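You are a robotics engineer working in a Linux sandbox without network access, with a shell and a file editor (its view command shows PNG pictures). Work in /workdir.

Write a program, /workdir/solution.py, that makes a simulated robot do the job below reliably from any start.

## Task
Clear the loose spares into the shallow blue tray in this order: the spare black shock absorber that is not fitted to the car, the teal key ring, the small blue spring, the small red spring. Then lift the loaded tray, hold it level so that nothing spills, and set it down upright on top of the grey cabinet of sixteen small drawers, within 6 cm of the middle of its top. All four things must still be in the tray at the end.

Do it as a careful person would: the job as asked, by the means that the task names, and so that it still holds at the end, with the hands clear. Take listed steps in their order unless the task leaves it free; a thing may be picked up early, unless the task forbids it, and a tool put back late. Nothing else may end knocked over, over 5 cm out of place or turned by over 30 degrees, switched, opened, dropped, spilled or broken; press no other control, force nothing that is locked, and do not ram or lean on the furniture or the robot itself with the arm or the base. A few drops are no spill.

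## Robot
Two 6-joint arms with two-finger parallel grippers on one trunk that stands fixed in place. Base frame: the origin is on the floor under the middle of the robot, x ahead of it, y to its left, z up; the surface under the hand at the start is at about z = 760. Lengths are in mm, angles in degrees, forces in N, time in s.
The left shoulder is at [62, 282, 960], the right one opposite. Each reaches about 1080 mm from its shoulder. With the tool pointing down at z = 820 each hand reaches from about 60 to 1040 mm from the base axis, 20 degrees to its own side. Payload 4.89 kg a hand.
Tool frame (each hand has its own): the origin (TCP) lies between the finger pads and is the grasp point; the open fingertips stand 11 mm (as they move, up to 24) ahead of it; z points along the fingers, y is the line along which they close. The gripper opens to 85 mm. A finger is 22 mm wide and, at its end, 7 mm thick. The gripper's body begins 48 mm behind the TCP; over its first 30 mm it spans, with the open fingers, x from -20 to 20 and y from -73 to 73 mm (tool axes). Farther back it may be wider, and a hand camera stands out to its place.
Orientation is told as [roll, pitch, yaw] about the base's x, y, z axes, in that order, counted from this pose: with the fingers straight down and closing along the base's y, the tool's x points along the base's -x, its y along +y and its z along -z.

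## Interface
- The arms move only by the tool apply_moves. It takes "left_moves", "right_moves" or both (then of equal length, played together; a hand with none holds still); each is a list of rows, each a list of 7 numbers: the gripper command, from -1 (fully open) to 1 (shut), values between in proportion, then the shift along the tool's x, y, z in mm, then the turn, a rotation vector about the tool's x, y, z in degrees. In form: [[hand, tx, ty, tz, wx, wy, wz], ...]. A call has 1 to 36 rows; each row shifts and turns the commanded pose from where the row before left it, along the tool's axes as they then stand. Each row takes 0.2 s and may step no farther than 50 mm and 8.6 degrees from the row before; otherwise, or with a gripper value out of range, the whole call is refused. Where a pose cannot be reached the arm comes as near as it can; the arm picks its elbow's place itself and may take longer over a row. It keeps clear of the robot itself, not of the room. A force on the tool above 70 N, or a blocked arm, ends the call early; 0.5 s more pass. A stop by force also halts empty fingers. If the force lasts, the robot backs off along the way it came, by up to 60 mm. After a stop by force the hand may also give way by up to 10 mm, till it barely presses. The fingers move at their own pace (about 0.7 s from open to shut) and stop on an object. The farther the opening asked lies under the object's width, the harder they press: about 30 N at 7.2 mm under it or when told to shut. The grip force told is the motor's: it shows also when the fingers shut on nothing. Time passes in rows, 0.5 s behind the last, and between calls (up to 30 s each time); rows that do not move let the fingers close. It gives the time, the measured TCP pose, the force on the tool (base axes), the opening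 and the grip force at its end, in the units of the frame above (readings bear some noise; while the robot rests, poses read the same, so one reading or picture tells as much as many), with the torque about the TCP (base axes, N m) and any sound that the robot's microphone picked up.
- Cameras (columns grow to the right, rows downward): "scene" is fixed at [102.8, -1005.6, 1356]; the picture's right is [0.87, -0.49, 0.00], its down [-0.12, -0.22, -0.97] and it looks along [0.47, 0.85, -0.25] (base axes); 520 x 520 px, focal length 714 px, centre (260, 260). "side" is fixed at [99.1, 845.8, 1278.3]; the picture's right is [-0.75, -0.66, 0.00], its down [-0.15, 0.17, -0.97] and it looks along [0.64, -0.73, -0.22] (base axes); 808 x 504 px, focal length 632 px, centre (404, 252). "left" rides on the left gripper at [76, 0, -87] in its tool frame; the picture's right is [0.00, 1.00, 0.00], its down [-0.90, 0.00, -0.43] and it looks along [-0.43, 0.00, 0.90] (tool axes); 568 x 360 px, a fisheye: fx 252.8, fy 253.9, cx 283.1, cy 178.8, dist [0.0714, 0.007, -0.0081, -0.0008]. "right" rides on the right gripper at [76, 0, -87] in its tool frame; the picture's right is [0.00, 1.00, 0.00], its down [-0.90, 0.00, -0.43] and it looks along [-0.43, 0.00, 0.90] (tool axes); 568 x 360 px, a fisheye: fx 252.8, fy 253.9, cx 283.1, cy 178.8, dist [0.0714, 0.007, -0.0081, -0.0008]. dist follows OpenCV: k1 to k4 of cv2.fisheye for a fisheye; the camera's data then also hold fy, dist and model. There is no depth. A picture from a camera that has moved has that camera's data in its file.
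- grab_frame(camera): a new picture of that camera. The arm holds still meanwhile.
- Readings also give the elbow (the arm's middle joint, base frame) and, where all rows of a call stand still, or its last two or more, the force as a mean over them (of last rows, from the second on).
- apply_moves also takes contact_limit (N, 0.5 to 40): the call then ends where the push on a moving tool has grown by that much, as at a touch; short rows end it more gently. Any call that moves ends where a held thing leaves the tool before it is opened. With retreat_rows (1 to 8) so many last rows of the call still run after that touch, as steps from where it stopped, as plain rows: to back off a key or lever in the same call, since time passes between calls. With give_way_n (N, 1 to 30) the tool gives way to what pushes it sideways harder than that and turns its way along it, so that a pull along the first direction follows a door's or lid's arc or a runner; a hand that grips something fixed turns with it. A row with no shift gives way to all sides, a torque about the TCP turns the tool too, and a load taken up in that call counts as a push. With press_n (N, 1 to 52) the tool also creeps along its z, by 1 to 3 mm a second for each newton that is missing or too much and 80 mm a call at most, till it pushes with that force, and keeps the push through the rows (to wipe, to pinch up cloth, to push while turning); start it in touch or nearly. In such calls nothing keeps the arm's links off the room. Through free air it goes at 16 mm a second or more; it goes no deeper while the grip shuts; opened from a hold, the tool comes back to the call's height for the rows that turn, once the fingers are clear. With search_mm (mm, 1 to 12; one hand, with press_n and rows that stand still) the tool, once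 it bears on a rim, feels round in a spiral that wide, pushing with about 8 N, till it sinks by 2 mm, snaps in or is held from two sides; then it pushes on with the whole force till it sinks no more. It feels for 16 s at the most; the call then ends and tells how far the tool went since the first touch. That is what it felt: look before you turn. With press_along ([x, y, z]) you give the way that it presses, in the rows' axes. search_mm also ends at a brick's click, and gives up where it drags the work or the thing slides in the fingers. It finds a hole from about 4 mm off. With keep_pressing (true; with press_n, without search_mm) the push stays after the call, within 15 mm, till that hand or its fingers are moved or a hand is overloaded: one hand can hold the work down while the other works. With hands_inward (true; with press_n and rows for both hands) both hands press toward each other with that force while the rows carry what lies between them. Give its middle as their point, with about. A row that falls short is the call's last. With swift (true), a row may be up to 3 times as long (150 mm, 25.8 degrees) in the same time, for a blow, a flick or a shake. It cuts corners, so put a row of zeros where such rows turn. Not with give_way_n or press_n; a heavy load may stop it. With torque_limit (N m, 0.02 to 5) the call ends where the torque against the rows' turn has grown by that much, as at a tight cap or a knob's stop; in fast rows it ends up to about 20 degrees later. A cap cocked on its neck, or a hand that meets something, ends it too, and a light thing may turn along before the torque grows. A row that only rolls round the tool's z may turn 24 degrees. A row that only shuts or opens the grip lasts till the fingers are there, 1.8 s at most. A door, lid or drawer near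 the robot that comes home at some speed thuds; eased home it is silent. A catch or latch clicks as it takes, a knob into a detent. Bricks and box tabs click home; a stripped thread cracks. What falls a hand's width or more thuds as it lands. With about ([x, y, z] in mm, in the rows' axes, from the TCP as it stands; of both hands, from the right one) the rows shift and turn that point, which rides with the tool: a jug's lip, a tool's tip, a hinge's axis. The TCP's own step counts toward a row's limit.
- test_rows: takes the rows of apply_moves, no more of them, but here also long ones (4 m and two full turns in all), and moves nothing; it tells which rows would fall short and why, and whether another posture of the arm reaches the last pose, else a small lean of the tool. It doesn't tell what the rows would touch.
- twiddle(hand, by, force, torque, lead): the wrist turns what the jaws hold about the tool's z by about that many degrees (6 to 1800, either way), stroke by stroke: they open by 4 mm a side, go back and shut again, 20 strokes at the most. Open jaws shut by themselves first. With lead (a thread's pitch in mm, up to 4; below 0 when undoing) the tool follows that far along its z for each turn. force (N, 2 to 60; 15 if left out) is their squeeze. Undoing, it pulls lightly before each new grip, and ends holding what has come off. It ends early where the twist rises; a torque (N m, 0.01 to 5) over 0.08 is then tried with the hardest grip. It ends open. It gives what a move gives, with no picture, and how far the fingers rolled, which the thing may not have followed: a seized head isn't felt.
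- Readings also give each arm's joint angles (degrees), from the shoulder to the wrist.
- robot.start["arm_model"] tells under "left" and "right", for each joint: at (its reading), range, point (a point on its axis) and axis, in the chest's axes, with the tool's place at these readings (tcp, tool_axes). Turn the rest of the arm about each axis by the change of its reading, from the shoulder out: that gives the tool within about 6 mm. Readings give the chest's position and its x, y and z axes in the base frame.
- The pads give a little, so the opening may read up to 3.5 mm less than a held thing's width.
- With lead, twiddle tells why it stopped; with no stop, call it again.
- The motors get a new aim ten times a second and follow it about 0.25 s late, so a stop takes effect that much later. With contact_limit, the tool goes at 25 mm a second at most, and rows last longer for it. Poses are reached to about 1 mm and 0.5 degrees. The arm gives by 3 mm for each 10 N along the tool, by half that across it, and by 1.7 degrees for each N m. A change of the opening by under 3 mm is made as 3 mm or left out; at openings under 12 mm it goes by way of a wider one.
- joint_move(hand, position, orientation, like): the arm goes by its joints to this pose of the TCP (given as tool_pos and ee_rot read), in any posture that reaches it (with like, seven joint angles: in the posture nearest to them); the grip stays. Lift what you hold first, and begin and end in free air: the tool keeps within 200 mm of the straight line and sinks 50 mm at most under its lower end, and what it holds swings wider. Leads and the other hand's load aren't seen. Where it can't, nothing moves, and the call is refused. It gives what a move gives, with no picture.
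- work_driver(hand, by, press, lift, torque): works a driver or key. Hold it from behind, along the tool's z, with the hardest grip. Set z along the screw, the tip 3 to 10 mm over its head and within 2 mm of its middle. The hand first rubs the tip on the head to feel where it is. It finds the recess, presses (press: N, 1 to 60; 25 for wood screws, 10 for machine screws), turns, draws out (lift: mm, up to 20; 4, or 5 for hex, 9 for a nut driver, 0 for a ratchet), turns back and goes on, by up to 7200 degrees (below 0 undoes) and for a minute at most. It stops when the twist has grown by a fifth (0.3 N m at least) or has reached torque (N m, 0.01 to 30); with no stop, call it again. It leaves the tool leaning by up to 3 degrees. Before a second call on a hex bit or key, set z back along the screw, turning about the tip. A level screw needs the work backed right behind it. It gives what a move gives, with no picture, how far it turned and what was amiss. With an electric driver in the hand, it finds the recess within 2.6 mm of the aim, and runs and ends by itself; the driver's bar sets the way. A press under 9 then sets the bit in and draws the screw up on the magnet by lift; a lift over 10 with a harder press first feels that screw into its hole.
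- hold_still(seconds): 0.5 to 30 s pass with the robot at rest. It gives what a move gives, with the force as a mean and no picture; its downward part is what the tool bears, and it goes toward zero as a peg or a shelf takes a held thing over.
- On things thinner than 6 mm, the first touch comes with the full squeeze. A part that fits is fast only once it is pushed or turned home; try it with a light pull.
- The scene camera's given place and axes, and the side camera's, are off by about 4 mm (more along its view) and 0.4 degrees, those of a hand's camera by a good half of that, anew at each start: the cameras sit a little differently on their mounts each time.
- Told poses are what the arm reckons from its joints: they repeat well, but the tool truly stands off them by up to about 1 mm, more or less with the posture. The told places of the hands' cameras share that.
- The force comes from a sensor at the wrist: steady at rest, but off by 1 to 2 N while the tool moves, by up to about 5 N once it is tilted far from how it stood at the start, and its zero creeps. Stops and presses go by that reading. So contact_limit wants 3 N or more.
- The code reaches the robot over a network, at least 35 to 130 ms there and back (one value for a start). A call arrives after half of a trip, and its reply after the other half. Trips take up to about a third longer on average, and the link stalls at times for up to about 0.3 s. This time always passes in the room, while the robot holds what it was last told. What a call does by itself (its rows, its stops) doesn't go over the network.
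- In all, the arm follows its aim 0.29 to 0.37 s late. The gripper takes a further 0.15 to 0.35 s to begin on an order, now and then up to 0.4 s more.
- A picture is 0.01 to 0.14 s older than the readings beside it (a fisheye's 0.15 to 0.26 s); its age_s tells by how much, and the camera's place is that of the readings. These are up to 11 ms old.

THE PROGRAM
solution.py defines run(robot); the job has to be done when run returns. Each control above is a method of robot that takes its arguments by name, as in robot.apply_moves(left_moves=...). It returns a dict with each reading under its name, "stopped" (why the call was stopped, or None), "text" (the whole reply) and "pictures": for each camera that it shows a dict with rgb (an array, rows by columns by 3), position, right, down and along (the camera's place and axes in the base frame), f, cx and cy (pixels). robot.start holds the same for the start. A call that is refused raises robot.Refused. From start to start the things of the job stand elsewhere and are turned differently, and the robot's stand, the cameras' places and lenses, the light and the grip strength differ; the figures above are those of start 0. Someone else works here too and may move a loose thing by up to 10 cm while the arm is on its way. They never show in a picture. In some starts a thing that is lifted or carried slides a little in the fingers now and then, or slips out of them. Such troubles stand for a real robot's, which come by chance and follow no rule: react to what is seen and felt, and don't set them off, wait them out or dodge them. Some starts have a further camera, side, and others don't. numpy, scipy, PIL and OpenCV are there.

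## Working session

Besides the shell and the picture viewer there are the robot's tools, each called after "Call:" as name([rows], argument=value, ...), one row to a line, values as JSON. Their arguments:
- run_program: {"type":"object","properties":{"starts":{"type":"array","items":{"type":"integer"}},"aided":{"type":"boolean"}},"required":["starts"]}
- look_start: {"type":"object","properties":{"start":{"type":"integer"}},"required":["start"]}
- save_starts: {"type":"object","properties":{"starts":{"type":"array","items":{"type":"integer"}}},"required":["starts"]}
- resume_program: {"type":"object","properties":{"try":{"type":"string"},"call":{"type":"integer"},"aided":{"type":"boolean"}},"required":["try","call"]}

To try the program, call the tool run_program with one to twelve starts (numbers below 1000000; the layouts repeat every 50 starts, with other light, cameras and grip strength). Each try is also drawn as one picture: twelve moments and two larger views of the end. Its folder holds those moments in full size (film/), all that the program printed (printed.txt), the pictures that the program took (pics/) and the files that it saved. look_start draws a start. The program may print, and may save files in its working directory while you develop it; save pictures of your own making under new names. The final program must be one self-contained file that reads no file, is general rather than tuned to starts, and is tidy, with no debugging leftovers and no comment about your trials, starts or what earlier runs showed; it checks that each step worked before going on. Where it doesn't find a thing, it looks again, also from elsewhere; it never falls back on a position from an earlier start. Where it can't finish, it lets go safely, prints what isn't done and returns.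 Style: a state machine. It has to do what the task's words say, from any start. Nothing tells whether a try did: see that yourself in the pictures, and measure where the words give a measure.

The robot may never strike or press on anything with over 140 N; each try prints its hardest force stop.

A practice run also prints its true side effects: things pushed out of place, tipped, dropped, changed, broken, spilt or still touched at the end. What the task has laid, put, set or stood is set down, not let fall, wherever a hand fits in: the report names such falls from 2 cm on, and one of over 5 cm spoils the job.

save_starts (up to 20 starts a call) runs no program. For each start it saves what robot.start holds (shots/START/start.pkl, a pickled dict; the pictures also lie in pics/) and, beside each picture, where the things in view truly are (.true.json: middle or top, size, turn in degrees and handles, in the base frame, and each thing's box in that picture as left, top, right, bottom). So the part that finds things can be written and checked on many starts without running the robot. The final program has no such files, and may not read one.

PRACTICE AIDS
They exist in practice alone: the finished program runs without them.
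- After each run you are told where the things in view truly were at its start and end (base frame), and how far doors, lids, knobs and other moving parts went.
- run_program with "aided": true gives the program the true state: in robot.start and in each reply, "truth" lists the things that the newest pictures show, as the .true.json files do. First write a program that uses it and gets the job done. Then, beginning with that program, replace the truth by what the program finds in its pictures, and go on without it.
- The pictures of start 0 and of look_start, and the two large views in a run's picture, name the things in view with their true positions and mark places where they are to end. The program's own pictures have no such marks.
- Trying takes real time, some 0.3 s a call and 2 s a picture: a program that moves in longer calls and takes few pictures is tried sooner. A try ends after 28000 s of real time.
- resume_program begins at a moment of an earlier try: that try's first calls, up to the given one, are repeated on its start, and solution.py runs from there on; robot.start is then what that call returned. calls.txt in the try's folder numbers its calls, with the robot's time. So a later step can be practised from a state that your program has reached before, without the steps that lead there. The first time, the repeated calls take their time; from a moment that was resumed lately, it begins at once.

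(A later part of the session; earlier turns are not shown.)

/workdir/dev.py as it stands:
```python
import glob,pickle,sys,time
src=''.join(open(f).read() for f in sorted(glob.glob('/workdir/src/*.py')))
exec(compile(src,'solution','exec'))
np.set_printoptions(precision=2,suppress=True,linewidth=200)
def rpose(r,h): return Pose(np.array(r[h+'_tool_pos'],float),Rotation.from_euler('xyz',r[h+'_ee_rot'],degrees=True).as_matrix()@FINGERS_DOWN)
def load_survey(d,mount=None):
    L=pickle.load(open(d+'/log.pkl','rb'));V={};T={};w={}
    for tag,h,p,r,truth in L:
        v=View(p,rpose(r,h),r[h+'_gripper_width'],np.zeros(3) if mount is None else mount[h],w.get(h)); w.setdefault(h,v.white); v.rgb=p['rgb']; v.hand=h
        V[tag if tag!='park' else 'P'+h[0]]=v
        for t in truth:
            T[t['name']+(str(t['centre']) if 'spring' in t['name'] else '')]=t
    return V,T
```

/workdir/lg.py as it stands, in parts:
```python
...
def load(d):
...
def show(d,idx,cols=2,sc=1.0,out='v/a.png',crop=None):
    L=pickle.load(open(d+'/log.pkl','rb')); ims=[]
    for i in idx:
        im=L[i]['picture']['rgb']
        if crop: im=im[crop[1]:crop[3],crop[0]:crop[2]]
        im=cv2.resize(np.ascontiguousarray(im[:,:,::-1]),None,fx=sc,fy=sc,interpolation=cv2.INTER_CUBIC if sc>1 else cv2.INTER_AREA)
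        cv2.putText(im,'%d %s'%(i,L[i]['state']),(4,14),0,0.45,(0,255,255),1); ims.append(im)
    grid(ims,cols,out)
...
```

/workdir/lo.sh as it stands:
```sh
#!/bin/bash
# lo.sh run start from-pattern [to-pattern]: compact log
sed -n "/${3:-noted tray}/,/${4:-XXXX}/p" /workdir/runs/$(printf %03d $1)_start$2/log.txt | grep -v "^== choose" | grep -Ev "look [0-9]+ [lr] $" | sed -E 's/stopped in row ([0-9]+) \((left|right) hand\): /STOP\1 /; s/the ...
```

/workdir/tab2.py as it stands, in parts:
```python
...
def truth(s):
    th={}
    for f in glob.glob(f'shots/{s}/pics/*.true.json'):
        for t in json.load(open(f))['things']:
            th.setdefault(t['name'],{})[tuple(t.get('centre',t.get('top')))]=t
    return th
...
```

View /workdir/v/a.png

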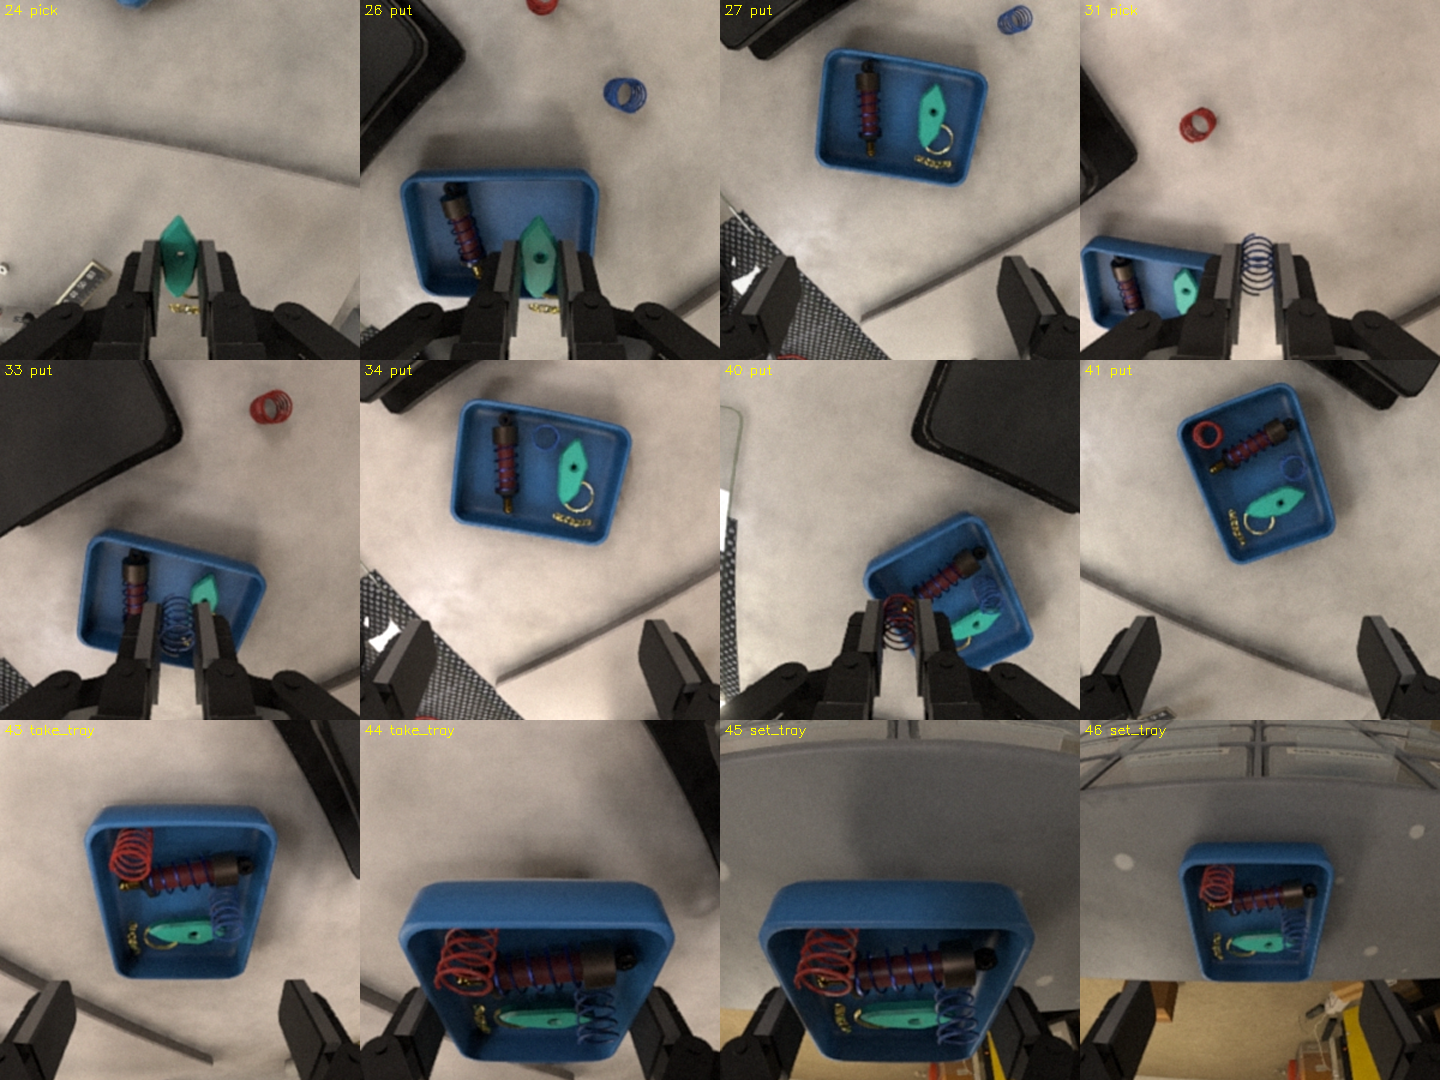

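Call:
run_program(starts=[1,3,10,13,17,19], aided=true)

```text
start 1: the program ran to its end; ended at 176 s after 75 calls; force stops 0; side effects: none; picture: runs/011_start1/film.png
truly, at the start (base frame, mm): shock absorber middle [884.0, -278.0, 781.0], turned -90.0 degrees; parts tray middle [833.0, 203.0, 770.0], turned 107.0 degrees; key ring middle [839.0, -111.0, 777.0], turned 91.0 degrees; shock spring middle [627.0, -280.0, 772.0], turned -141.0 degrees; shock spring middle [549.0, -254.0, 772.0], turned 40.0 degrees; small parts cabinet top top [985.0, 265.0, 1060.0], turned -90.0 degrees
truly, at the end (base frame, mm): shock absorber middle [884.0, -278.0, 781.0], turned -90.0 degrees; parts tray middle [669.0, -34.0, 770.0], turned 137.0 degrees; key ring middle [839.0, -111.0, 777.0], turned 91.0 degrees; shock spring middle [627.0, -280.0, 772.0], turned -141.0 degrees; shock spring middle [549.0, -254.0, 772.0], turned 40.0 degrees; small parts cabinet top top [985.0, 265.0, 1060.0], turned -90.0 degrees
truly, parts that move: upper wheel nuts drawer slides from 0 (shut) to 125 (open) mm: 0 at the start, 0 to 0 on the way, 0 at the end; drive pins drawer slides from 0 (shut) to 125 (open) mm: 0 at the start, 0 to 0 on the way, 0 at the end; upper washers drawer slides from 0 (shut) to 125 (open) mm: 0 at the start, 0 to 0 on the way, 0 at the end; upper screws drawer slides from 0 (shut) to 125 (open) mm: 0 at the start, 0 to 0 on the way, 0 at the end; lower wheel nuts drawer slides from 0 (shut) to 125 (open) mm: 0 at the start, 0 to 0 on the way, 0 at the end; shocks drawer slides from 0 (shut) to 125 (open) mm: 0 at the start, 0 to 0 on the way, 0 at the end; lower washers drawer slides from 0 (shut) to 125 (open) mm: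 0 at the start, 0 to 0 on the way, 0 at the end; lower screws drawer slides from 0 (shut) to 125 (open) mm: 0 at the start, 0 to 0 on the way, 0 at the end
Setback: the right arm stopped: it fell short.
Setback: the right arm stopped: it fell short.
Setback: the right arm stopped: it fell short.
Setback: the right arm stopped: it fell short.
Setback: the right arm stopped: it fell short.
Setback: the right arm stopped: it fell short.
Setback: the right arm stopped: it fell short.
Setback: the right arm stopped: it fell short.

start 3: the program ran to its end; ended at 286 s after 146 calls; force stops 0; side effects: none; picture: runs/011_start3/film.png
truly, at the start (base frame, mm): shock absorber middle [834.0, -278.0, 781.0], turned -90.0 degrees; parts tray middle [532.0, -8.0, 770.0], turned -31.0 degrees; key ring middle [963.0, -23.0, 777.0], turned 117.0 degrees; shock spring middle [618.0, -168.0, 772.0], turned 8.0 degrees; shock spring middle [542.0, -360.0, 772.0], turned -64.0 degrees; small parts cabinet top top [935.0, 265.0, 1060.0], turned -90.0 degrees
truly, at the end (base frame, mm): shock absorber middle [920.0, 268.0, 1072.0], turned 83.0 degrees; parts tray middle [934.0, 265.0, 1070.0], turned -9.0 degrees; key ring middle [953.0, 266.0, 1067.0], turned 66.0 degrees; shock spring middle [930.0, 243.0, 1076.0], turned 46.0 degrees; shock spring middle [938.0, 267.0, 1076.0], turned 6.0 degrees; small parts cabinet top top [935.0, 265.0, 1060.0], turned -90.0 degrees; wire spool middle [350.0, -350.0, 775.0], turned -90.0 degrees
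truly, parts that move: upper wheel nuts drawer slides from 0 (shut) to 125 (open) mm: 0 at the start, 0 to 0 on the way, 0 at the end; drive pins drawer slides from 0 (shut) to 125 (open) mm: 0 at the start, 0 to 0 on the way, 0 at the end; upper washers drawer slides from 0 (shut) to 125 (open) mm: 0 at the start, 0 to 0 on the way, 0 at the end; upper screws drawer slides from 0 (shut) to 125 (open) mm: 0 at the start, 0 to 0 on the way, 0 at the end; lower wheel nuts drawer slides from 0 (shut) to 125 (open) mm: 0 at the start, 0 to 0 on the way, 0 at the end; shocks drawer slides from 0 (shut) to 125 (open) mm: 0 at the start, 0 to 0 on the way, 0 at the end; lower washers drawer slides from 0 (shut) to 125 (open) mm: 0 at the start, 0 to 0 on the way, 0 at the end; lower screws drawer slides from 0 (shut) to 125 (open) mm: 0 at the start, 0 to 0 on the way, 0 at the end
Setback: the key ring is not in the hand.

start 10: the program ran to its end; ended at 255 s after 133 calls; force stops 0; side effects: none; picture: runs/011_start10/film.png
truly, at the start (base frame, mm): shock absorber middle [834.0, -228.0, 781.0], turned -90.0 degrees; parts tray middle [640.0, 79.0, 770.0], turned 90.0 degrees; key ring middle [966.0, 31.0, 777.0], turned 178.0 degrees; shock spring middle [704.0, -47.0, 772.0], turned 17.0 degrees; shock spring middle [613.0, -56.0, 772.0], turned -141.0 degrees; small parts cabinet top top [935.0, 315.0, 1060.0], turned -90.0 degrees
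truly, at the end (base frame, mm): shock absorber middle [918.0, 313.0, 1072.0], turned 109.0 degrees; parts tray middle [935.0, 313.0, 1070.0], turned 0.0 degrees; key ring middle [949.0, 316.0, 1067.0], turned 122.0 degrees; shock spring middle [900.0, 296.0, 1076.0], turned -82.0 degrees; shock spring middle [933.0, 337.0, 1080.0], turned 132.0 degrees; small parts cabinet top top [935.0, 315.0, 1060.0], turned -90.0 degrees; wire spool middle [350.0, -300.0, 775.0], turned -90.0 degrees
truly, parts that move: upper wheel nuts drawer slides from 0 (shut) to 125 (open) mm: 0 at the start, 0 to 0 on the way, 0 at the end; upper washers drawer slides from 0 (shut) to 125 (open) mm: 0 at the start, 0 to 0 on the way, 0 at the end; drive pins drawer slides from 0 (shut) to 125 (open) mm: 0 at the start, 0 to 0 on the way, 0 at the end; lower wheel nuts drawer slides from 0 (shut) to 125 (open) mm: 0 at the start, 0 to 0 on the way, 0 at the end; upper screws drawer slides from 0 (shut) to 125 (open) mm: 0 at the start, 0 to 0 on the way, 0 at the end; lower washers drawer slides from 0 (shut) to 125 (open) mm: 0 at the start, 0 to 0 on the way, 0 at the end; shocks drawer slides from 0 (shut) to 125 (open) mm: 0 at the start, 0 to 0 on the way, 0 at the end; lower screws drawer slides from 0 (shut) to 125 (open) mm: 0 at the start, 0 to 0 on the way, 0 at the end

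start 13: the program ran to its end; ended at 131 s after 56 calls; force stops 0; side effects: parts cabinet drawer4 was changed; picture: runs/011_start13/film.png
truly, at the start (base frame, mm): shock absorber middle [884.0, -328.0, 781.0], turned -90.0 degrees; parts tray middle [852.0, 87.0, 770.0], turned 106.0 degrees; key ring middle [891.0, -93.0, 777.0], turned -143.0 degrees; shock spring middle [553.0, -11.0, 772.0], turned -158.0 degrees; shock spring middle [622.0, -102.0, 772.0], turned 132.0 degrees; small parts cabinet top top [985.0, 215.0, 1060.0], turned -90.0 degrees
truly, at the end (base frame, mm): shock absorber middle [884.0, -328.0, 781.0], turned -90.0 degrees; parts tray middle [714.0, -64.0, 770.0], turned 105.0 degrees; key ring middle [891.0, -93.0, 777.0], turned -143.0 degrees; shock spring middle [553.0, -11.0, 772.0], turned -158.0 degrees; shock spring middle [622.0, -102.0, 772.0], turned 132.0 degrees; small parts cabinet top top [985.0, 215.0, 1060.0], turned -90.0 degrees
truly, parts that move: drive pins drawer slides from 0 (shut) to 125 (open) mm: 0 at the start, 0 to 0 on the way, 0 at the end; upper wheel nuts drawer slides from 0 (shut) to 125 (open) mm: 0 at the start, 0 to 0 on the way, 0 at the end; upper screws drawer slides from 0 (shut) to 125 (open) mm: 0 at the start, 0 to 0 on the way, 0 at the end; upper washers drawer slides from 0 (shut) to 125 (open) mm: 0 at the start, 0 to 0 on the way, 0 at the end; shocks drawer slides from 0 (shut) to 125 (open) mm: 0 at the start, 0 to 0 on the way, 0 at the end; lower wheel nuts drawer slides from 0 (shut) to 125 (open) mm: 0 at the start, 0 to 0 on the way, 0 at the end; lower screws drawer slides from 0 (shut) to 125 (open) mm: 0 at the start, 0 to 0 on the way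, 0 at the end; upper pinions drawer slides from 0 (shut) to 125 (open) mm: 0 at the start, 0 to 0 on the way, 0 at the end
Setback: the right arm stopped: it fell short.
Setback: the right arm stopped: it fell short.
Setback: the right arm stopped: it fell short.
Setback: the right arm stopped: it fell short.
Setback: the right arm stopped: it fell short.
Setback: the right arm stopped: it fell short.
Setback: the right arm stopped: it fell short.
Setback: the right arm stopped: it fell short.

start 17: the program ran to its end; ended at 179 s after 79 calls; force stops 0; side effects: parts cabinet drawer4 was changed; picture: runs/011_start17/film.png
truly, at the start (base frame, mm): shock absorber middle [884.0, -228.0, 781.0], turned -90.0 degrees; parts tray middle [845.0, 187.0, 770.0], turned -71.0 degrees; key ring middle [970.0, 67.0, 777.0], turned -10.0 degrees; shock spring middle [659.0, -106.0, 772.0], turned 147.0 degrees; shock spring middle [663.0, -52.0, 772.0], turned 167.0 degrees; small parts cabinet top top [985.0, 315.0, 1060.0], turned -90.0 degrees
truly, at the end (base frame, mm): shock absorber middle [669.0, 70.0, 772.0], turned -124.0 degrees; parts tray middle [682.0, 56.0, 770.0], turned -41.0 degrees; key ring middle [970.0, 67.0, 777.0], turned -10.0 degrees; shock spring middle [659.0, -106.0, 772.0], turned 147.0 degrees; shock spring middle [663.0, -52.0, 772.0], turned 167.0 degrees; small parts cabinet top top [985.0, 315.0, 1060.0], turned -90.0 degrees; wire spool middle [400.0, -300.0, 775.0], turned -90.0 degrees
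truly, parts that move: upper wheel nuts drawer slides from 0 (shut) to 125 (open) mm: 0 at the start, 0 to 0 on the way, 0 at the end; upper washers drawer slides from 0 (shut) to 125 (open) mm: 0 at the start, 0 to 0 on the way, 0 at the end; drive pins drawer slides from 0 (shut) to 125 (open) mm: 0 at the start, 0 to 0 on the way, 0 at the end; lower wheel nuts drawer slides from 0 (shut) to 125 (open) mm: 0 at the start, 0 to 0 on the way, 0 at the end; upper screws drawer slides from 0 (shut) to 125 (open) mm: 0 at the start, 0 to 0 on the way, 0 at the end; lower washers drawer slides from 0 (shut) to 125 (open) mm: 0 at the start, 0 to 0 on the way, 0 at the end; shocks drawer slides from 0 (shut) to 125 (open) mm: 0 at the start, 0 to 0 on the way, 0 at the end; lower screws drawer slides from 0 (shut) to 125 (open) mm: 0 at the start, 0 to 0 on the way, 0 at the end
Setback: the left arm stopped: it fell short.
Setback: the left arm stopped: it fell short.
Setback: the left arm stopped: it fell short.
Setback: the left arm stopped: it fell short.
Setback: the left arm stopped: it fell short.
Setback: the left arm stopped: it fell short.
Setback: the left arm stopped: it fell short.
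Setback: the left arm stopped: it fell short.

start 19: the program ran to its end; ended at 300 s after 150 calls; force stops 0; side effects: none; picture: runs/011_start19/film.png
truly, at the start (base frame, mm): shock absorber middle [834.0, -228.0, 781.0], turned -90.0 degrees; parts tray middle [776.0, 253.0, 770.0], turned 175.0 degrees; key ring middle [797.0, 17.0, 777.0], turned 148.0 degrees; shock spring middle [556.0, -45.0, 772.0], turned -50.0 degrees; shock spring middle [545.0, -238.0, 772.0], turned 25.0 degrees; small parts cabinet top top [935.0, 315.0, 1060.0], turned -90.0 degrees
truly, at the end (base frame, mm): shock absorber middle [916.0, 314.0, 1072.0], turned -92.0 degrees; parts tray middle [933.0, 313.0, 1070.0], turned -180.0 degrees; key ring middle [951.0, 316.0, 1067.0], turned 95.0 degrees; shock spring middle [930.0, 291.0, 1076.0], turned -49.0 degrees; shock spring middle [898.0, 336.0, 1076.0], turned 75.0 degrees; small parts cabinet top top [935.0, 315.0, 1060.0], turned -90.0 degrees; wire spool middle [350.0, -300.0, 775.0], turned -90.0 degrees
truly, parts that move: upper wheel nuts drawer slides from 0 (shut) to 125 (open) mm: 0 at the start, 0 to 0 on the way, 0 at the end; upper washers drawer slides from 0 (shut) to 125 (open) mm: 0 at the start, 0 to 0 on the way, 0 at the end; drive pins drawer slides from 0 (shut) to 125 (open) mm: 0 at the start, 0 to 0 on the way, 0 at the end; lower wheel nuts drawer slides from 0 (shut) to 125 (open) mm: 0 at the start, 0 to 0 on the way, 0 at the end; upper screws drawer slides from 0 (shut) to 125 (open) mm: 0 at the start, 0 to 0 on the way, 0 at the end; lower washers drawer slides from 0 (shut) to 125 (open) mm: 0 at the start, 0 to 0 on the way, 0 at the end; shocks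 drawer slides from 0 (shut) to 125 (open) mm: 0 at the start, 0 to 0 on the way, 0 at the end; lower screws drawer slides from 0 (shut) to 125 (open) mm: 0 at the start, 0 to 0 on the way, 0 at the end
```

```bash
cd /workdir && cat > su.py <<'E'
import sys,glob,re
def summary(d):
    L=open(d+'/log.txt').read().splitlines(); out=[]; cur=''
    for i,l in enumerate(L):
        if l.startswith('=='):
            n=l.split(' cpu')[0][3:].strip()
            if n.startswith(('choose','locate','survey','recover','confirm')): continue
            out.append('\n  '+n.replace('shock absorber','shock').replace(' spring','').replace(' ring','')+':')
        elif 'lower goal' in l:
            m=re.search(r'yaw (\S+) pitch (\S+) roll (\S+) above (\S+) cost ?(\S*)',l)
            arm=re.search(r'apply (\w)',L[i-1]).group(1)
            out.append(' %s y%s p%s r%s ab%s'%(arm,*m.groups()[:4])+(' c'+m.group(5) if 'pick' in ''.join(out).split('\n')[-1] or 'tray' in ''.join(out).split('\n')[-1] else ''))
            w=[re.search(r' w (\S+)',x).group(1) for x in L[i+1:i+4] if ' w ' in x]
            out.append(' w'+'/'.join(dict.fromkeys(w)))
        elif '!!' in l: out.append(' !!'+l.split('!!')[1][:110])
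        elif 'Error' in l: out.append('\n  '+l[:200])
        elif 'stopped' in l and 'changed by as much' not in l: out.append(' STOP('+l.split('hand): ')[-1][:40]+')')
    s=''.join(out).replace('\n  put',' -> put')
    s=re.sub(r' -> put \w+:',' -> put',s)
    print(d[5:],s)
for d in sorted(glob.glob('runs/%03d_start%s'%(int(sys.argv[1]),sys.argv[2] if len(sys.argv)>2 else '*'))): summary(d)
E
python su.py 11
```

```text
011_start1 
  shift_tray: l y-74 p-0 r0 ab-0.4 c0.5 w0.0 l y-44 p-0 r-0 ab-5.2 c0.5 w16.8
  shift_tray: l y-73 p-0 r0 ab0.6 c0.5 w2.6/3.6 l y-43 p-0 r0 ab0.2 c0.5 w16.8 !! travel the right arm stopped: it fell short !! travel the right arm stopped: it fell short !! travel the right arm stopped: it fell short !! travel the right arm stopped: it fell short !! travel the right arm stopped: it fell short !! travel the right arm stopped: it fell short !! travel the right arm stopped: it fell short !! travel the right arm stopped: it fell short
011_start10 
  pick shock: r y81 p-6 r-0 ab-1.7 c0.3 w33.5/15.9 -> put r y11 p-6 r0 ab0.4 w20.4/85.2
  pick key: r y9 p30 r-4 ab0.1 c3.8 w37.2/16.8 -> put r y20 p30 r-4 ab-0.1 w22.4/85.2
  pick blue: l y-30 p-0 r0 ab0.7 c0.0 w15.2 -> put l y-30 p0 r0 ab-0.9 w20.4/85.2
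  pick red: l y-30 p-0 r0 ab0.8 c0.0 w14.4 -> put l y-30 p0 r0 ab-0.7 w19.2/85.2
  take_tray: l y90 p22 r-0 ab-0.3 c0.4 w74.8
  set_tray: l y0 p22 r0 ab-0.2 c0.4 w84.8
011_start13 
  shift_tray: l y-75 p20 r0 ab0.0 c0.8 w3.0/3.7 l y-75 p20 r-0 ab5.1 c0.8 w16.6 !! travel the right arm stopped: it fell short !! travel the right arm stopped: it fell short !! travel the right arm stopped: it fell short !! travel the right arm stopped: it fell short !! travel the right arm stopped: it fell short !! travel the right arm stopped: it fell short !! travel the right arm stopped: it fell short !! travel the right arm stopped: it fell short
011_start17 
  shift_tray: l y-71 p-0 r0 ab0.1 c0.5 w2.9/3.2 l y-41 p0 r0 ab5.6 c0.5 w16.7
  pick shock: r y91 p-6 r-0 ab-4.8 c0.4 w35.6/16.0 -> put r y47 p-6 r0 ab-1.2 w21.6/85.1 !! travel the left arm stopped: it fell short !! travel the left arm stopped: it fell short !! travel the left arm stopped: it fell short !! travel the left arm stopped: it fell short !! travel the left arm stopped: it fell short !! travel the left arm stopped: it fell short !! travel the left arm stopped: it fell short !! travel the left arm stopped: it fell short
011_start19 
  shift_tray: l y-5 p-0 r0 ab0.4 c0.6 w74.8 l y-5 p0 r0 ab-0.1 c0.6 w84.8
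  pick shock: r y83 p-0 r0 ab-5.9 c0.1 w33.2/16.0 -> put r y75 p-0 r0 ab-0.6 w20.4/85.3
  pick key: l y-43 p-0 r0 ab2.6 c0.0 w32.3/17.6 -> put l y-95 p-0 r-0 ab-0.5 w22.5/85.3
  pick blue: r y30 p-0 r0 ab-0.5 c0.0 w14.7 -> put r y25 p0 r0 ab-0.3 w19.5/84.8
  pick red: l y-45 p-0 r0 ab0.3 c0.0 w14.5 -> put l y-5 p0 r0 ab-0.3 w19.1/85.3
  take_tray: l y-5 p22 r0 ab-0.1 c0.3 w74.8
  set_tray: l y-0 p22 r0 ab-0.2 c0.3 w84.8/85.3
011_start3 
  pick shock: r y-88 p-6 r4 ab0.7 c4.4 w34.6/15.8 -> put r y57 p-6 r4 ab9.7 w20.5/85.1
  pick key: r y-114 p-24 r-8 ab-1.2 c7.8 w46.5/0.0 !! check_grip the key ring is not in the hand
  pick key: r y56 p24 r4 ab-0.1 c4.4 w41.2/19.1 -> put r y20 p24 r4 ab-0.9 w23.8/84.8
  pick blue: r y15 p-0 r0 ab-0.2 c0.0 w14.9 -> put r y29 p-0 r0 ab-0.3 w20.5/85.1
  pick red: r y-15 p-0 r0 ab0.7 c0.0 w15.2 -> put r y30 p-0 r0 ab-0.9 w20.8/85.1
  take_tray: l y-30 p22 r0 ab0.1 c0.3 w74.9
  set_tray: l y-10 p22 r-0 ab-0.1 c0.3 w84.8
```

```bash
cd /workdir && W=150 ./lo.sh 11 13 "noted tray" "fell short" | head -50; echo; W=150 ./lo.sh 11 17 "== shift_tray" "== locate"; W=150 ./lo.sh 11 17 "== locate key" "fell short";  W=150 ./lo.sh 11 1 "== locate" "fell short" | head -5; grep -h "fall\|short" runs/011_start{1,13,17}/calls.txt | head -5; head -c 600 runs/011_start13/calls.txt
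```

```text
 noted tray [854.3 86.0 760.0] yaw 104.8 tilt 0.0
 noted shock absorber [879.8 -326.4 774.0] yaw 83.2 tilt 0.0 [62.0 18.0 16.0]
 noted key ring [893.3 -88.0 773.0] yaw -154.0 tilt 0.0 [44.0 17.0 7.0]
 noted blue spring [553.1 -11.6 760.0] yaw 0.0 tilt 0.0 [14.0 14.0 24.0]
 noted red spring [622.0 -102.7 760.0] yaw 0.0 tilt 0.0 [14.0 14.0 24.0]
 cabinet [985.8 214.3 760.0] yaw -0.2 tilt 0.0 mounts [-4.0 1.4 6.7] [-0.8 0.4 -2.4]
== shift_tray  cpu 6
 #30 r n14 t48 [381.1 -380.1 1200.9] [0.2 0.1 0.0] w 85.1 0.0 F [0.0 -0.7 -0.7] 
 #31 l n17 t53 [857.3 85.0 885.6] [0.0 -23.9 -0.1] w 85.1 0.0 F [-0.8 0.1 0.1] 
 #32 look 14 l shock abs [884.0 -328.0 781.0] -90 | parts tra [852.0 87.0 770.0] 106 | key ring [891.0 -93.0 777.0] -143 | shock spr [553.0 -11.0 772.
 noted tray [855.0 86.7 760.0] yaw 104.8 tilt 0.0
 #33 l n1 t78 [857.3 85.0 885.9] [0.0 -24.0 -0.2] w 17.8 0.0 F [-0.8 0.4 0.1] 
 #34 l n22 t83 [819.3 80.5 842.8] [-0.3 -20.0 -75.0] w 17.8 0.1 F [-0.2 0.4 -0.2] 
 #36 l n20 t88 [819.1 80.6 792.2] [0.3 -20.1 -75.2] w 17.8 0.0 F [-0.3 0.2 0.3] 
 lower goal [819.1 80.8 792.2] yaw -75 pitch 20 roll 0 above 0.0 cost 0.8
 #37 l n1 t90 [819.0 80.5 792.2] [0.3 -20.1 -75.1] w 3.0 36.1 F [-0.1 0.6 -0.1] 
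 #38 l n7 t92 [819.0 80.8 819.6] [-0.4 -19.5 -74.8] w 3.7 37.5 F [-0.5 0.4 -7.0] 
 #39 look 16 l parts tra [854.0 87.0 795.0] 104 tilt 4
 #40 l n27 t98 [678.4 -71.1 823.1] [1.2 -20.6 -75.5] w 3.0 37.2 F [-0.7 0.1 -0.4] 
 #41 look 17 l parts tra [714.0 -64.0 800.0] 105 tilt 4
 #42 l n24 t101 [679.1 -71.4 797.3] [0.4 -20.5 -75.3] w 3.0 36.4 F [-0.3 0.2 -0.1] STOP14 touch
 lower goal [679.0 -71.2 792.2] yaw -75 pitch 20 roll -0 above 5.1 cost 0.8
 #43 l n1 t102 [679.2 -71.4 797.2] [-0.1 -20.3 -75.1] w 16.6 0.0 F [0.1 -0.1 -0.3] 
 noted tray [715.0 -65.0 760.0] yaw 104.8 tilt 0.0
 #44 l n7 t105 [678.9 -71.5 847.1] [-0.1 -20.3 -75.1] w 16.6 0.1 F [-0.1 0.1 -0.8] 
 #45 l n1 t106 [678.9 -71.5 846.9] [-0.1 -20.3 -75.1] w 85.1 0.0 F [-0.1 -0.1 -0.7] 
 #46 l n7 t108 [714.3 -115.3 875.2] [0.1 0.2 -89.9] w 85.1 0.0 F [0.0 0.8 -0.6] 
 #47 look 18 l parts tra [714.0 -64.0 770.0] 105
 noted tray [714.8 -65.8 760.0] yaw 105.0 tilt 0.0
== locate shock absorber cpu 30
 #48 l n18 t114 [379.7 380.0 1199.1] [0.0 -0.2 0.0] w 85.1 0.0 F [-0.3 0.1 -0.3] 
 #49 r n32 t116 [222.0 -380.5 1200.8] [0.2 0.1 0.1] w 85.1 0.0 F [-0.3 -0.3 -0.7] 
 !! travel the right arm stopped: it fell short

== shift_tray  cpu 7
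 #30 r n14 t52 [380.8 -380.7 1199.9] [0.4 -0.1 0.4] w 85.1 0.1 F [0.2 0.5 -0.1] 
 #31 l n16 t56 [846.7 185.8 884.3] [0.3 -23.4 0.0] w 85.1 0.1 F [-0.7 -2.0 0.5] 
 #32 look 14 l shock abs [884.0 -228.0 781.0] -90 | parts tra [845.0 187.0 770.0] -71 | key ring [970.0 67.0 777.0] -10 | shock spr [659.0 -106.0 772.
 noted tray [848.7 186.2 760.0] yaw 108.6 tilt 0.0
 #33 l n1 t76 [846.9 186.1 884.0] [0.2 -23.6 0.0] w 17.3 0.0 F [-0.7 -1.9 0.1] 
 #34 l n25 t82 [814.8 175.1 839.5] [0.1 -0.3 -71.7] w 17.3 0.0 F [0.2 -0.2 0.5] 
 #36 l n20 t87 [814.1 174.4 789.9] [-0.2 0.0 -71.1] w 17.3 0.1 F [0.2 -0.3 0.7] 
 lower goal [814.4 174.7 789.8] yaw -71 pitch -0 roll 0 above 0.1 cost 0.5
 #37 l n1 t88 [814.1 174.4 789.9] [-0.2 0.0 -71.1] w 2.9 32.8 F [0.2 -0.4 0.6] 
 #38 l n7 t91 [813.8 174.6 817.3] [-0.9 0.5 -71.2] w 3.2 33.0 F [-0.3 -0.5 -5.8] 
 #39 look 16 l parts tra [847.0 188.0 795.0] -71 tilt 4
 #40 l n29 t97 [661.6 27.3 820.3] [0.3 -0.9 -41.1] w 2.9 33.1 F [0.2 0.0 0.0] 
 #41 look 17 l parts tra [684.0 56.0 799.0] -41 tilt 4
 #42 l n24 t101 [661.1 27.7 795.5] [0.1 -0.2 -41.1] w 2.9 32.6 F [0.2 -0.3 0.4] STOP14 touch
 lower goal [660.9 27.4 789.9] yaw -41 pitch 0 roll 0 above 5.6 cost 0.5
 #43 l n1 t102 [661.1 27.6 795.5] [0.0 0.3 -41.1] w 16.7 0.0 F [0.3 0.0 0.3] 
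 noted tray [685.0 55.0 760.0] yaw 138.6 tilt 0.0
 #44 l n7 t104 [660.7 27.7 845.3] [0.0 0.3 -41.1] w 16.7 0.1 F [-0.1 0.0 0.0] 
 #45 l n1 t106 [660.7 27.7 845.4] [0.0 0.3 -41.1] w 85.1 0.1 F [0.1 -0.3 -0.1] 
 #46 l n4 t108 [727.8 30.2 874.3] [0.0 0.0 -29.9] w 85.1 0.0 F [0.2 -0.1 -0.4] 
 #47 look 18 l parts tra [682.0 56.0 770.0] -41
 noted tray [684.2 55.1 760.0] yaw 139.2 tilt 0.0
== locate shock absorber cpu 26
== locate key ring cpu 29
 #71 r n17 t164 [379.4 -380.4 1198.1] [0.1 -0.6 0.0] w 85.1 0.1 F [0.1 1.0 -0.4] 
 #72 l n36 t166 [223.3 380.3 1199.4] [-0.3 0.0 0.0] w 85.1 0.1 F [0.2 -0.2 0.0] 
 !! travel the left arm stopped: it fell short
== locate key ring cpu 30
 #73 l n36 t168 [223.3 380.4 1199.5] [-0.3 0.1 0.0] w 85.1 0.1 F [0.3 -0.4 0.0] 
 !! travel the left arm stopped: it fell short
== locate key ring cpu 31
 #74 l n36 t170 [223.3 380.4 1199.5] [-0.3 0.1 0.0] w 85.1 0.0 F [0.0 -0.4 -0.1] 
 !! travel the left arm stopped: it fell short
== locate key ring cpu 31
 #75 l n36 t172 [223.3 380.4 1199.5] [-0.3 0.1 0.0] w 85.1 0.0 F [0.1 -0.5 0.0] 
 !! travel the left arm stopped: it fell short
== locate key ring cpu 32
 #76 l n36 t174 [223.3 380.4 1199.6] [-0.3 0.1 0.0] w 85.1 0.0 F [0.3 -0.3 -0.1] 
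 !! travel the left arm stopped: it fell short
== locate key ring cpu 33
 #77 l n36 t176 [223.3 380.4 1199.5] [-0.3 0.1 0.0] w 85.1 0.0 F [0.1 -0.2 0.0] 
 !! travel the left arm stopped: it fell short
== locate key ring cpu 34
 #78 l n36 t178 [223.3 380.4 1199.5] [-0.3 0.1 0.0] w 85.1 0.1 F [0.1 -0.3 -0.1] 
 !! travel the left arm stopped: it fell short
== locate key ring cpu 35
 #79 l n36 t179 [223.3 380.4 1199.5] [-0.3 0.1 0.0] w 85.1 0.0 F [0.1 -0.5 -0.1] 
 !! travel the left arm stopped: it fell short
== locate shock absorber cpu 43
 #67 l n17 t162 [377.6 378.8 1197.8] [-0.3 -0.4 0.0] w 85.1 0.0 F [-0.2 -0.6 0.0] 
 #68 r n32 t164 [220.8 -377.4 1201.7] [-0.1 -0.2 0.1] w 85.1 0.0 F [0.1 0.4 -0.5] 
 !! travel the right arm stopped: it fell short
== locate shock absorber cpu 44
1 2.1 s apply_moves
2 2.2 s grab_frame
3 4.5 s apply_moves
4 4.5 s grab_frame
5 6.7 s apply_moves
6 6.7 s grab_frame
7 8.8 s apply_moves
8 8.9 s grab_frame
9 11.7 s apply_moves
10 11.7 s grab_frame
11 14.4 s apply_moves
12 14.5 s grab_frame
13 17.8 s apply_moves
14 17.8 s grab_frame
15 21.1 s apply_moves
16 21.2 s grab_frame
17 24.8 s apply_moves
18 24.9 s grab_frame
19 27.7 s apply_moves
20 29.9 s apply_moves
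21 30.0 s grab_frame
22 32.4 s apply_moves
23 32.5 s grab_frame
24 34.8 s apply_moves
25 34.8 s grab_frame
26 38.8 s apply_moves
27 38.8 s grab_frame
28 40.7 s apply_moves
29 40.8 s grab
```

View /workdir/runs/011_start13/film.png

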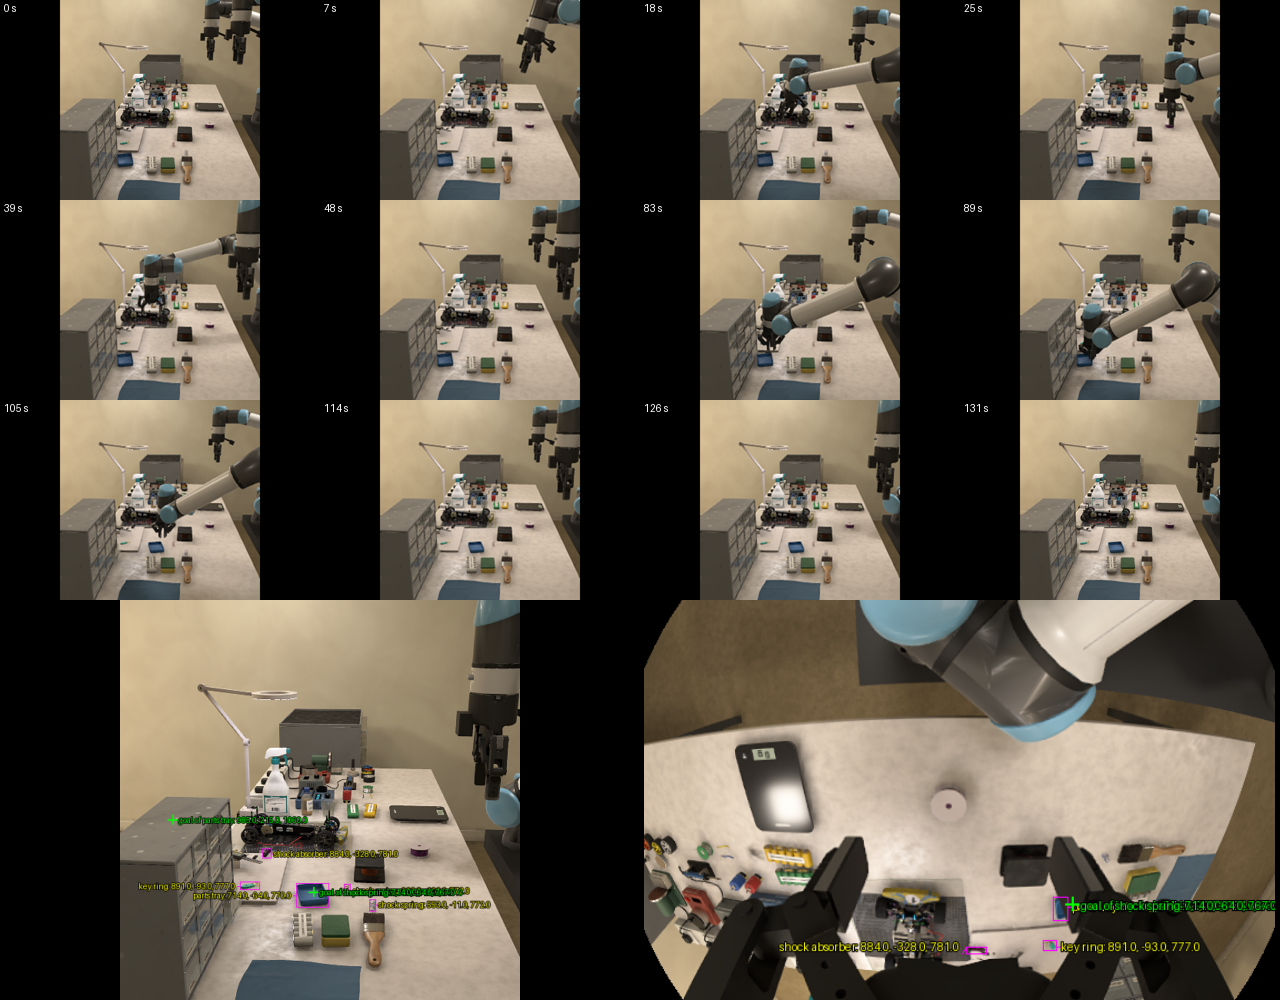

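```bash
cd /workdir && W=150 ./lo.sh 11 1 "== shift_tray" "== locate" | head -20; python - <<'E'
from lg import *
V=load('runs/011_start13')
for n,l in V[14].truth.items():
    if 'drawer' in n and 'lower' in n or 'bear' in n and 'drawer' in n: print({a:b for a,b in l[0].items() if a!='box'})
show('runs/011_start13',[15,16],2,1.3)
E
```

```text
== shift_tray  cpu 6
 #30 r n14 t50 [381.7 -378.1 1201.9] [-0.2 -0.1 0.1] w 85.1 0.0 F [0.6 1.0 -0.7] 
 #31 l n15 t54 [835.5 203.4 884.6] [0.3 -23.6 0.0] w 85.1 0.1 F [0.5 -0.6 -0.2] 
 #32 look 14 l shock abs [884.0 -278.0 781.0] -90 | parts tra [833.0 203.0 770.0] 107 | key ring [839.0 -111.0 777.0] 91 | shock spr [627.0 -280.0 772
 noted tray [837.0 202.9 760.0] yaw 106.5 tilt 0.0
 #33 l n1 t74 [835.9 203.7 884.3] [0.2 -23.7 0.0] w 16.5 0.1 F [0.4 -0.3 -0.7] 
 #34 l n15 t78 [802.9 192.3 839.6] [0.0 -0.1 -73.6] w 16.5 0.1 F [0.2 0.1 0.3] 
 #36 l n20 t83 [802.1 193.5 789.4] [0.1 -0.1 -73.5] w 16.5 0.1 F [0.2 -0.2 0.3] 
 lower goal [802.2 192.6 789.8] yaw -74 pitch -0 roll 0 above -0.4 cost 0.5
 #37 l n1 t84 [802.1 193.4 789.4] [0.2 0.4 -73.5] w 0.0 29.2 F [0.1 -0.1 0.1] 
 #38 l n7 t86 [802.1 193.3 820.0] [0.2 0.4 -73.5] w 0.0 29.2 F [0.3 -0.3 -0.6] 
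 #39 look 16 l parts tra [841.0 123.0 770.0] 108 | shock spr [938.0 327.0 784.0] -90
 #40 l n36 t94 [645.1 -46.0 820.4] [-0.2 0.4 -43.6] w 0.0 28.9 F [-0.3 0.3 0.1] 
 #42 l n25 t100 [644.6 -45.0 784.2] [0.2 0.0 -43.1] w 0.0 29.0 F [-0.3 0.4 0.3] 
 lower goal [644.5 -45.6 789.4] yaw -44 pitch -0 roll -0 above -5.2 cost 0.5
 #43 l n1 t101 [644.6 -45.0 784.3] [0.6 0.4 -43.2] w 16.8 0.0 F [-0.1 0.6 0.7] 
 noted tray [670.0 -20.0 760.0] yaw 136.5 tilt 0.0
 #44 l n7 t103 [644.5 -44.8 833.5] [0.6 0.4 -43.1] w 16.8 0.1 F [-0.1 0.0 -0.4] 
 #45 l n1 t105 [644.6 -44.8 833.6] [0.6 0.4 -43.1] w 85.1 0.1 F [0.1 0.0 -0.6] 
 #46 l n4 t107 [713.5 -45.3 875.2] [-0.3 -0.2 -30.2] w 85.1 0.0 F [-0.3 -0.1 0.5] 
{'name': 'upper bearings drawer', 'centre': [980.0, 69.0, 862.0], 'handles': [[897.0, 69.0, 877.0]], 'moves': 'slides', 'axis': [-1.0, 0.0, 0.0], 'now': 0.0, 'shut_open': [0.0, 125.0]}
{'name': 'lower washers drawer', 'centre': [980.0, 69.0, 935.0], 'handles': [[897.0, 69.0, 950.0]], 'moves': 'slides', 'axis': [-1.0, 0.0, 0.0], 'now': 0.0, 'shut_open': [0.0, 125.0]}
{'name': 'lower wheel nuts drawer', 'centre': [980.0, 166.0, 935.0], 'handles': [[897.0, 166.0, 950.0]], 'moves': 'slides', 'axis': [-1.0, 0.0, 0.0], 'now': 0.0, 'shut_open': [0.0, 125.0]}
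{'name': 'lower bearings drawer', 'centre': [980.0, 69.0, 789.0], 'handles': [[897.0, 69.0, 804.0]], 'moves': 'slides', 'axis': [-1.0, 0.0, 0.0], 'now': 0.0, 'shut_open': [0.0, 125.0]}
```

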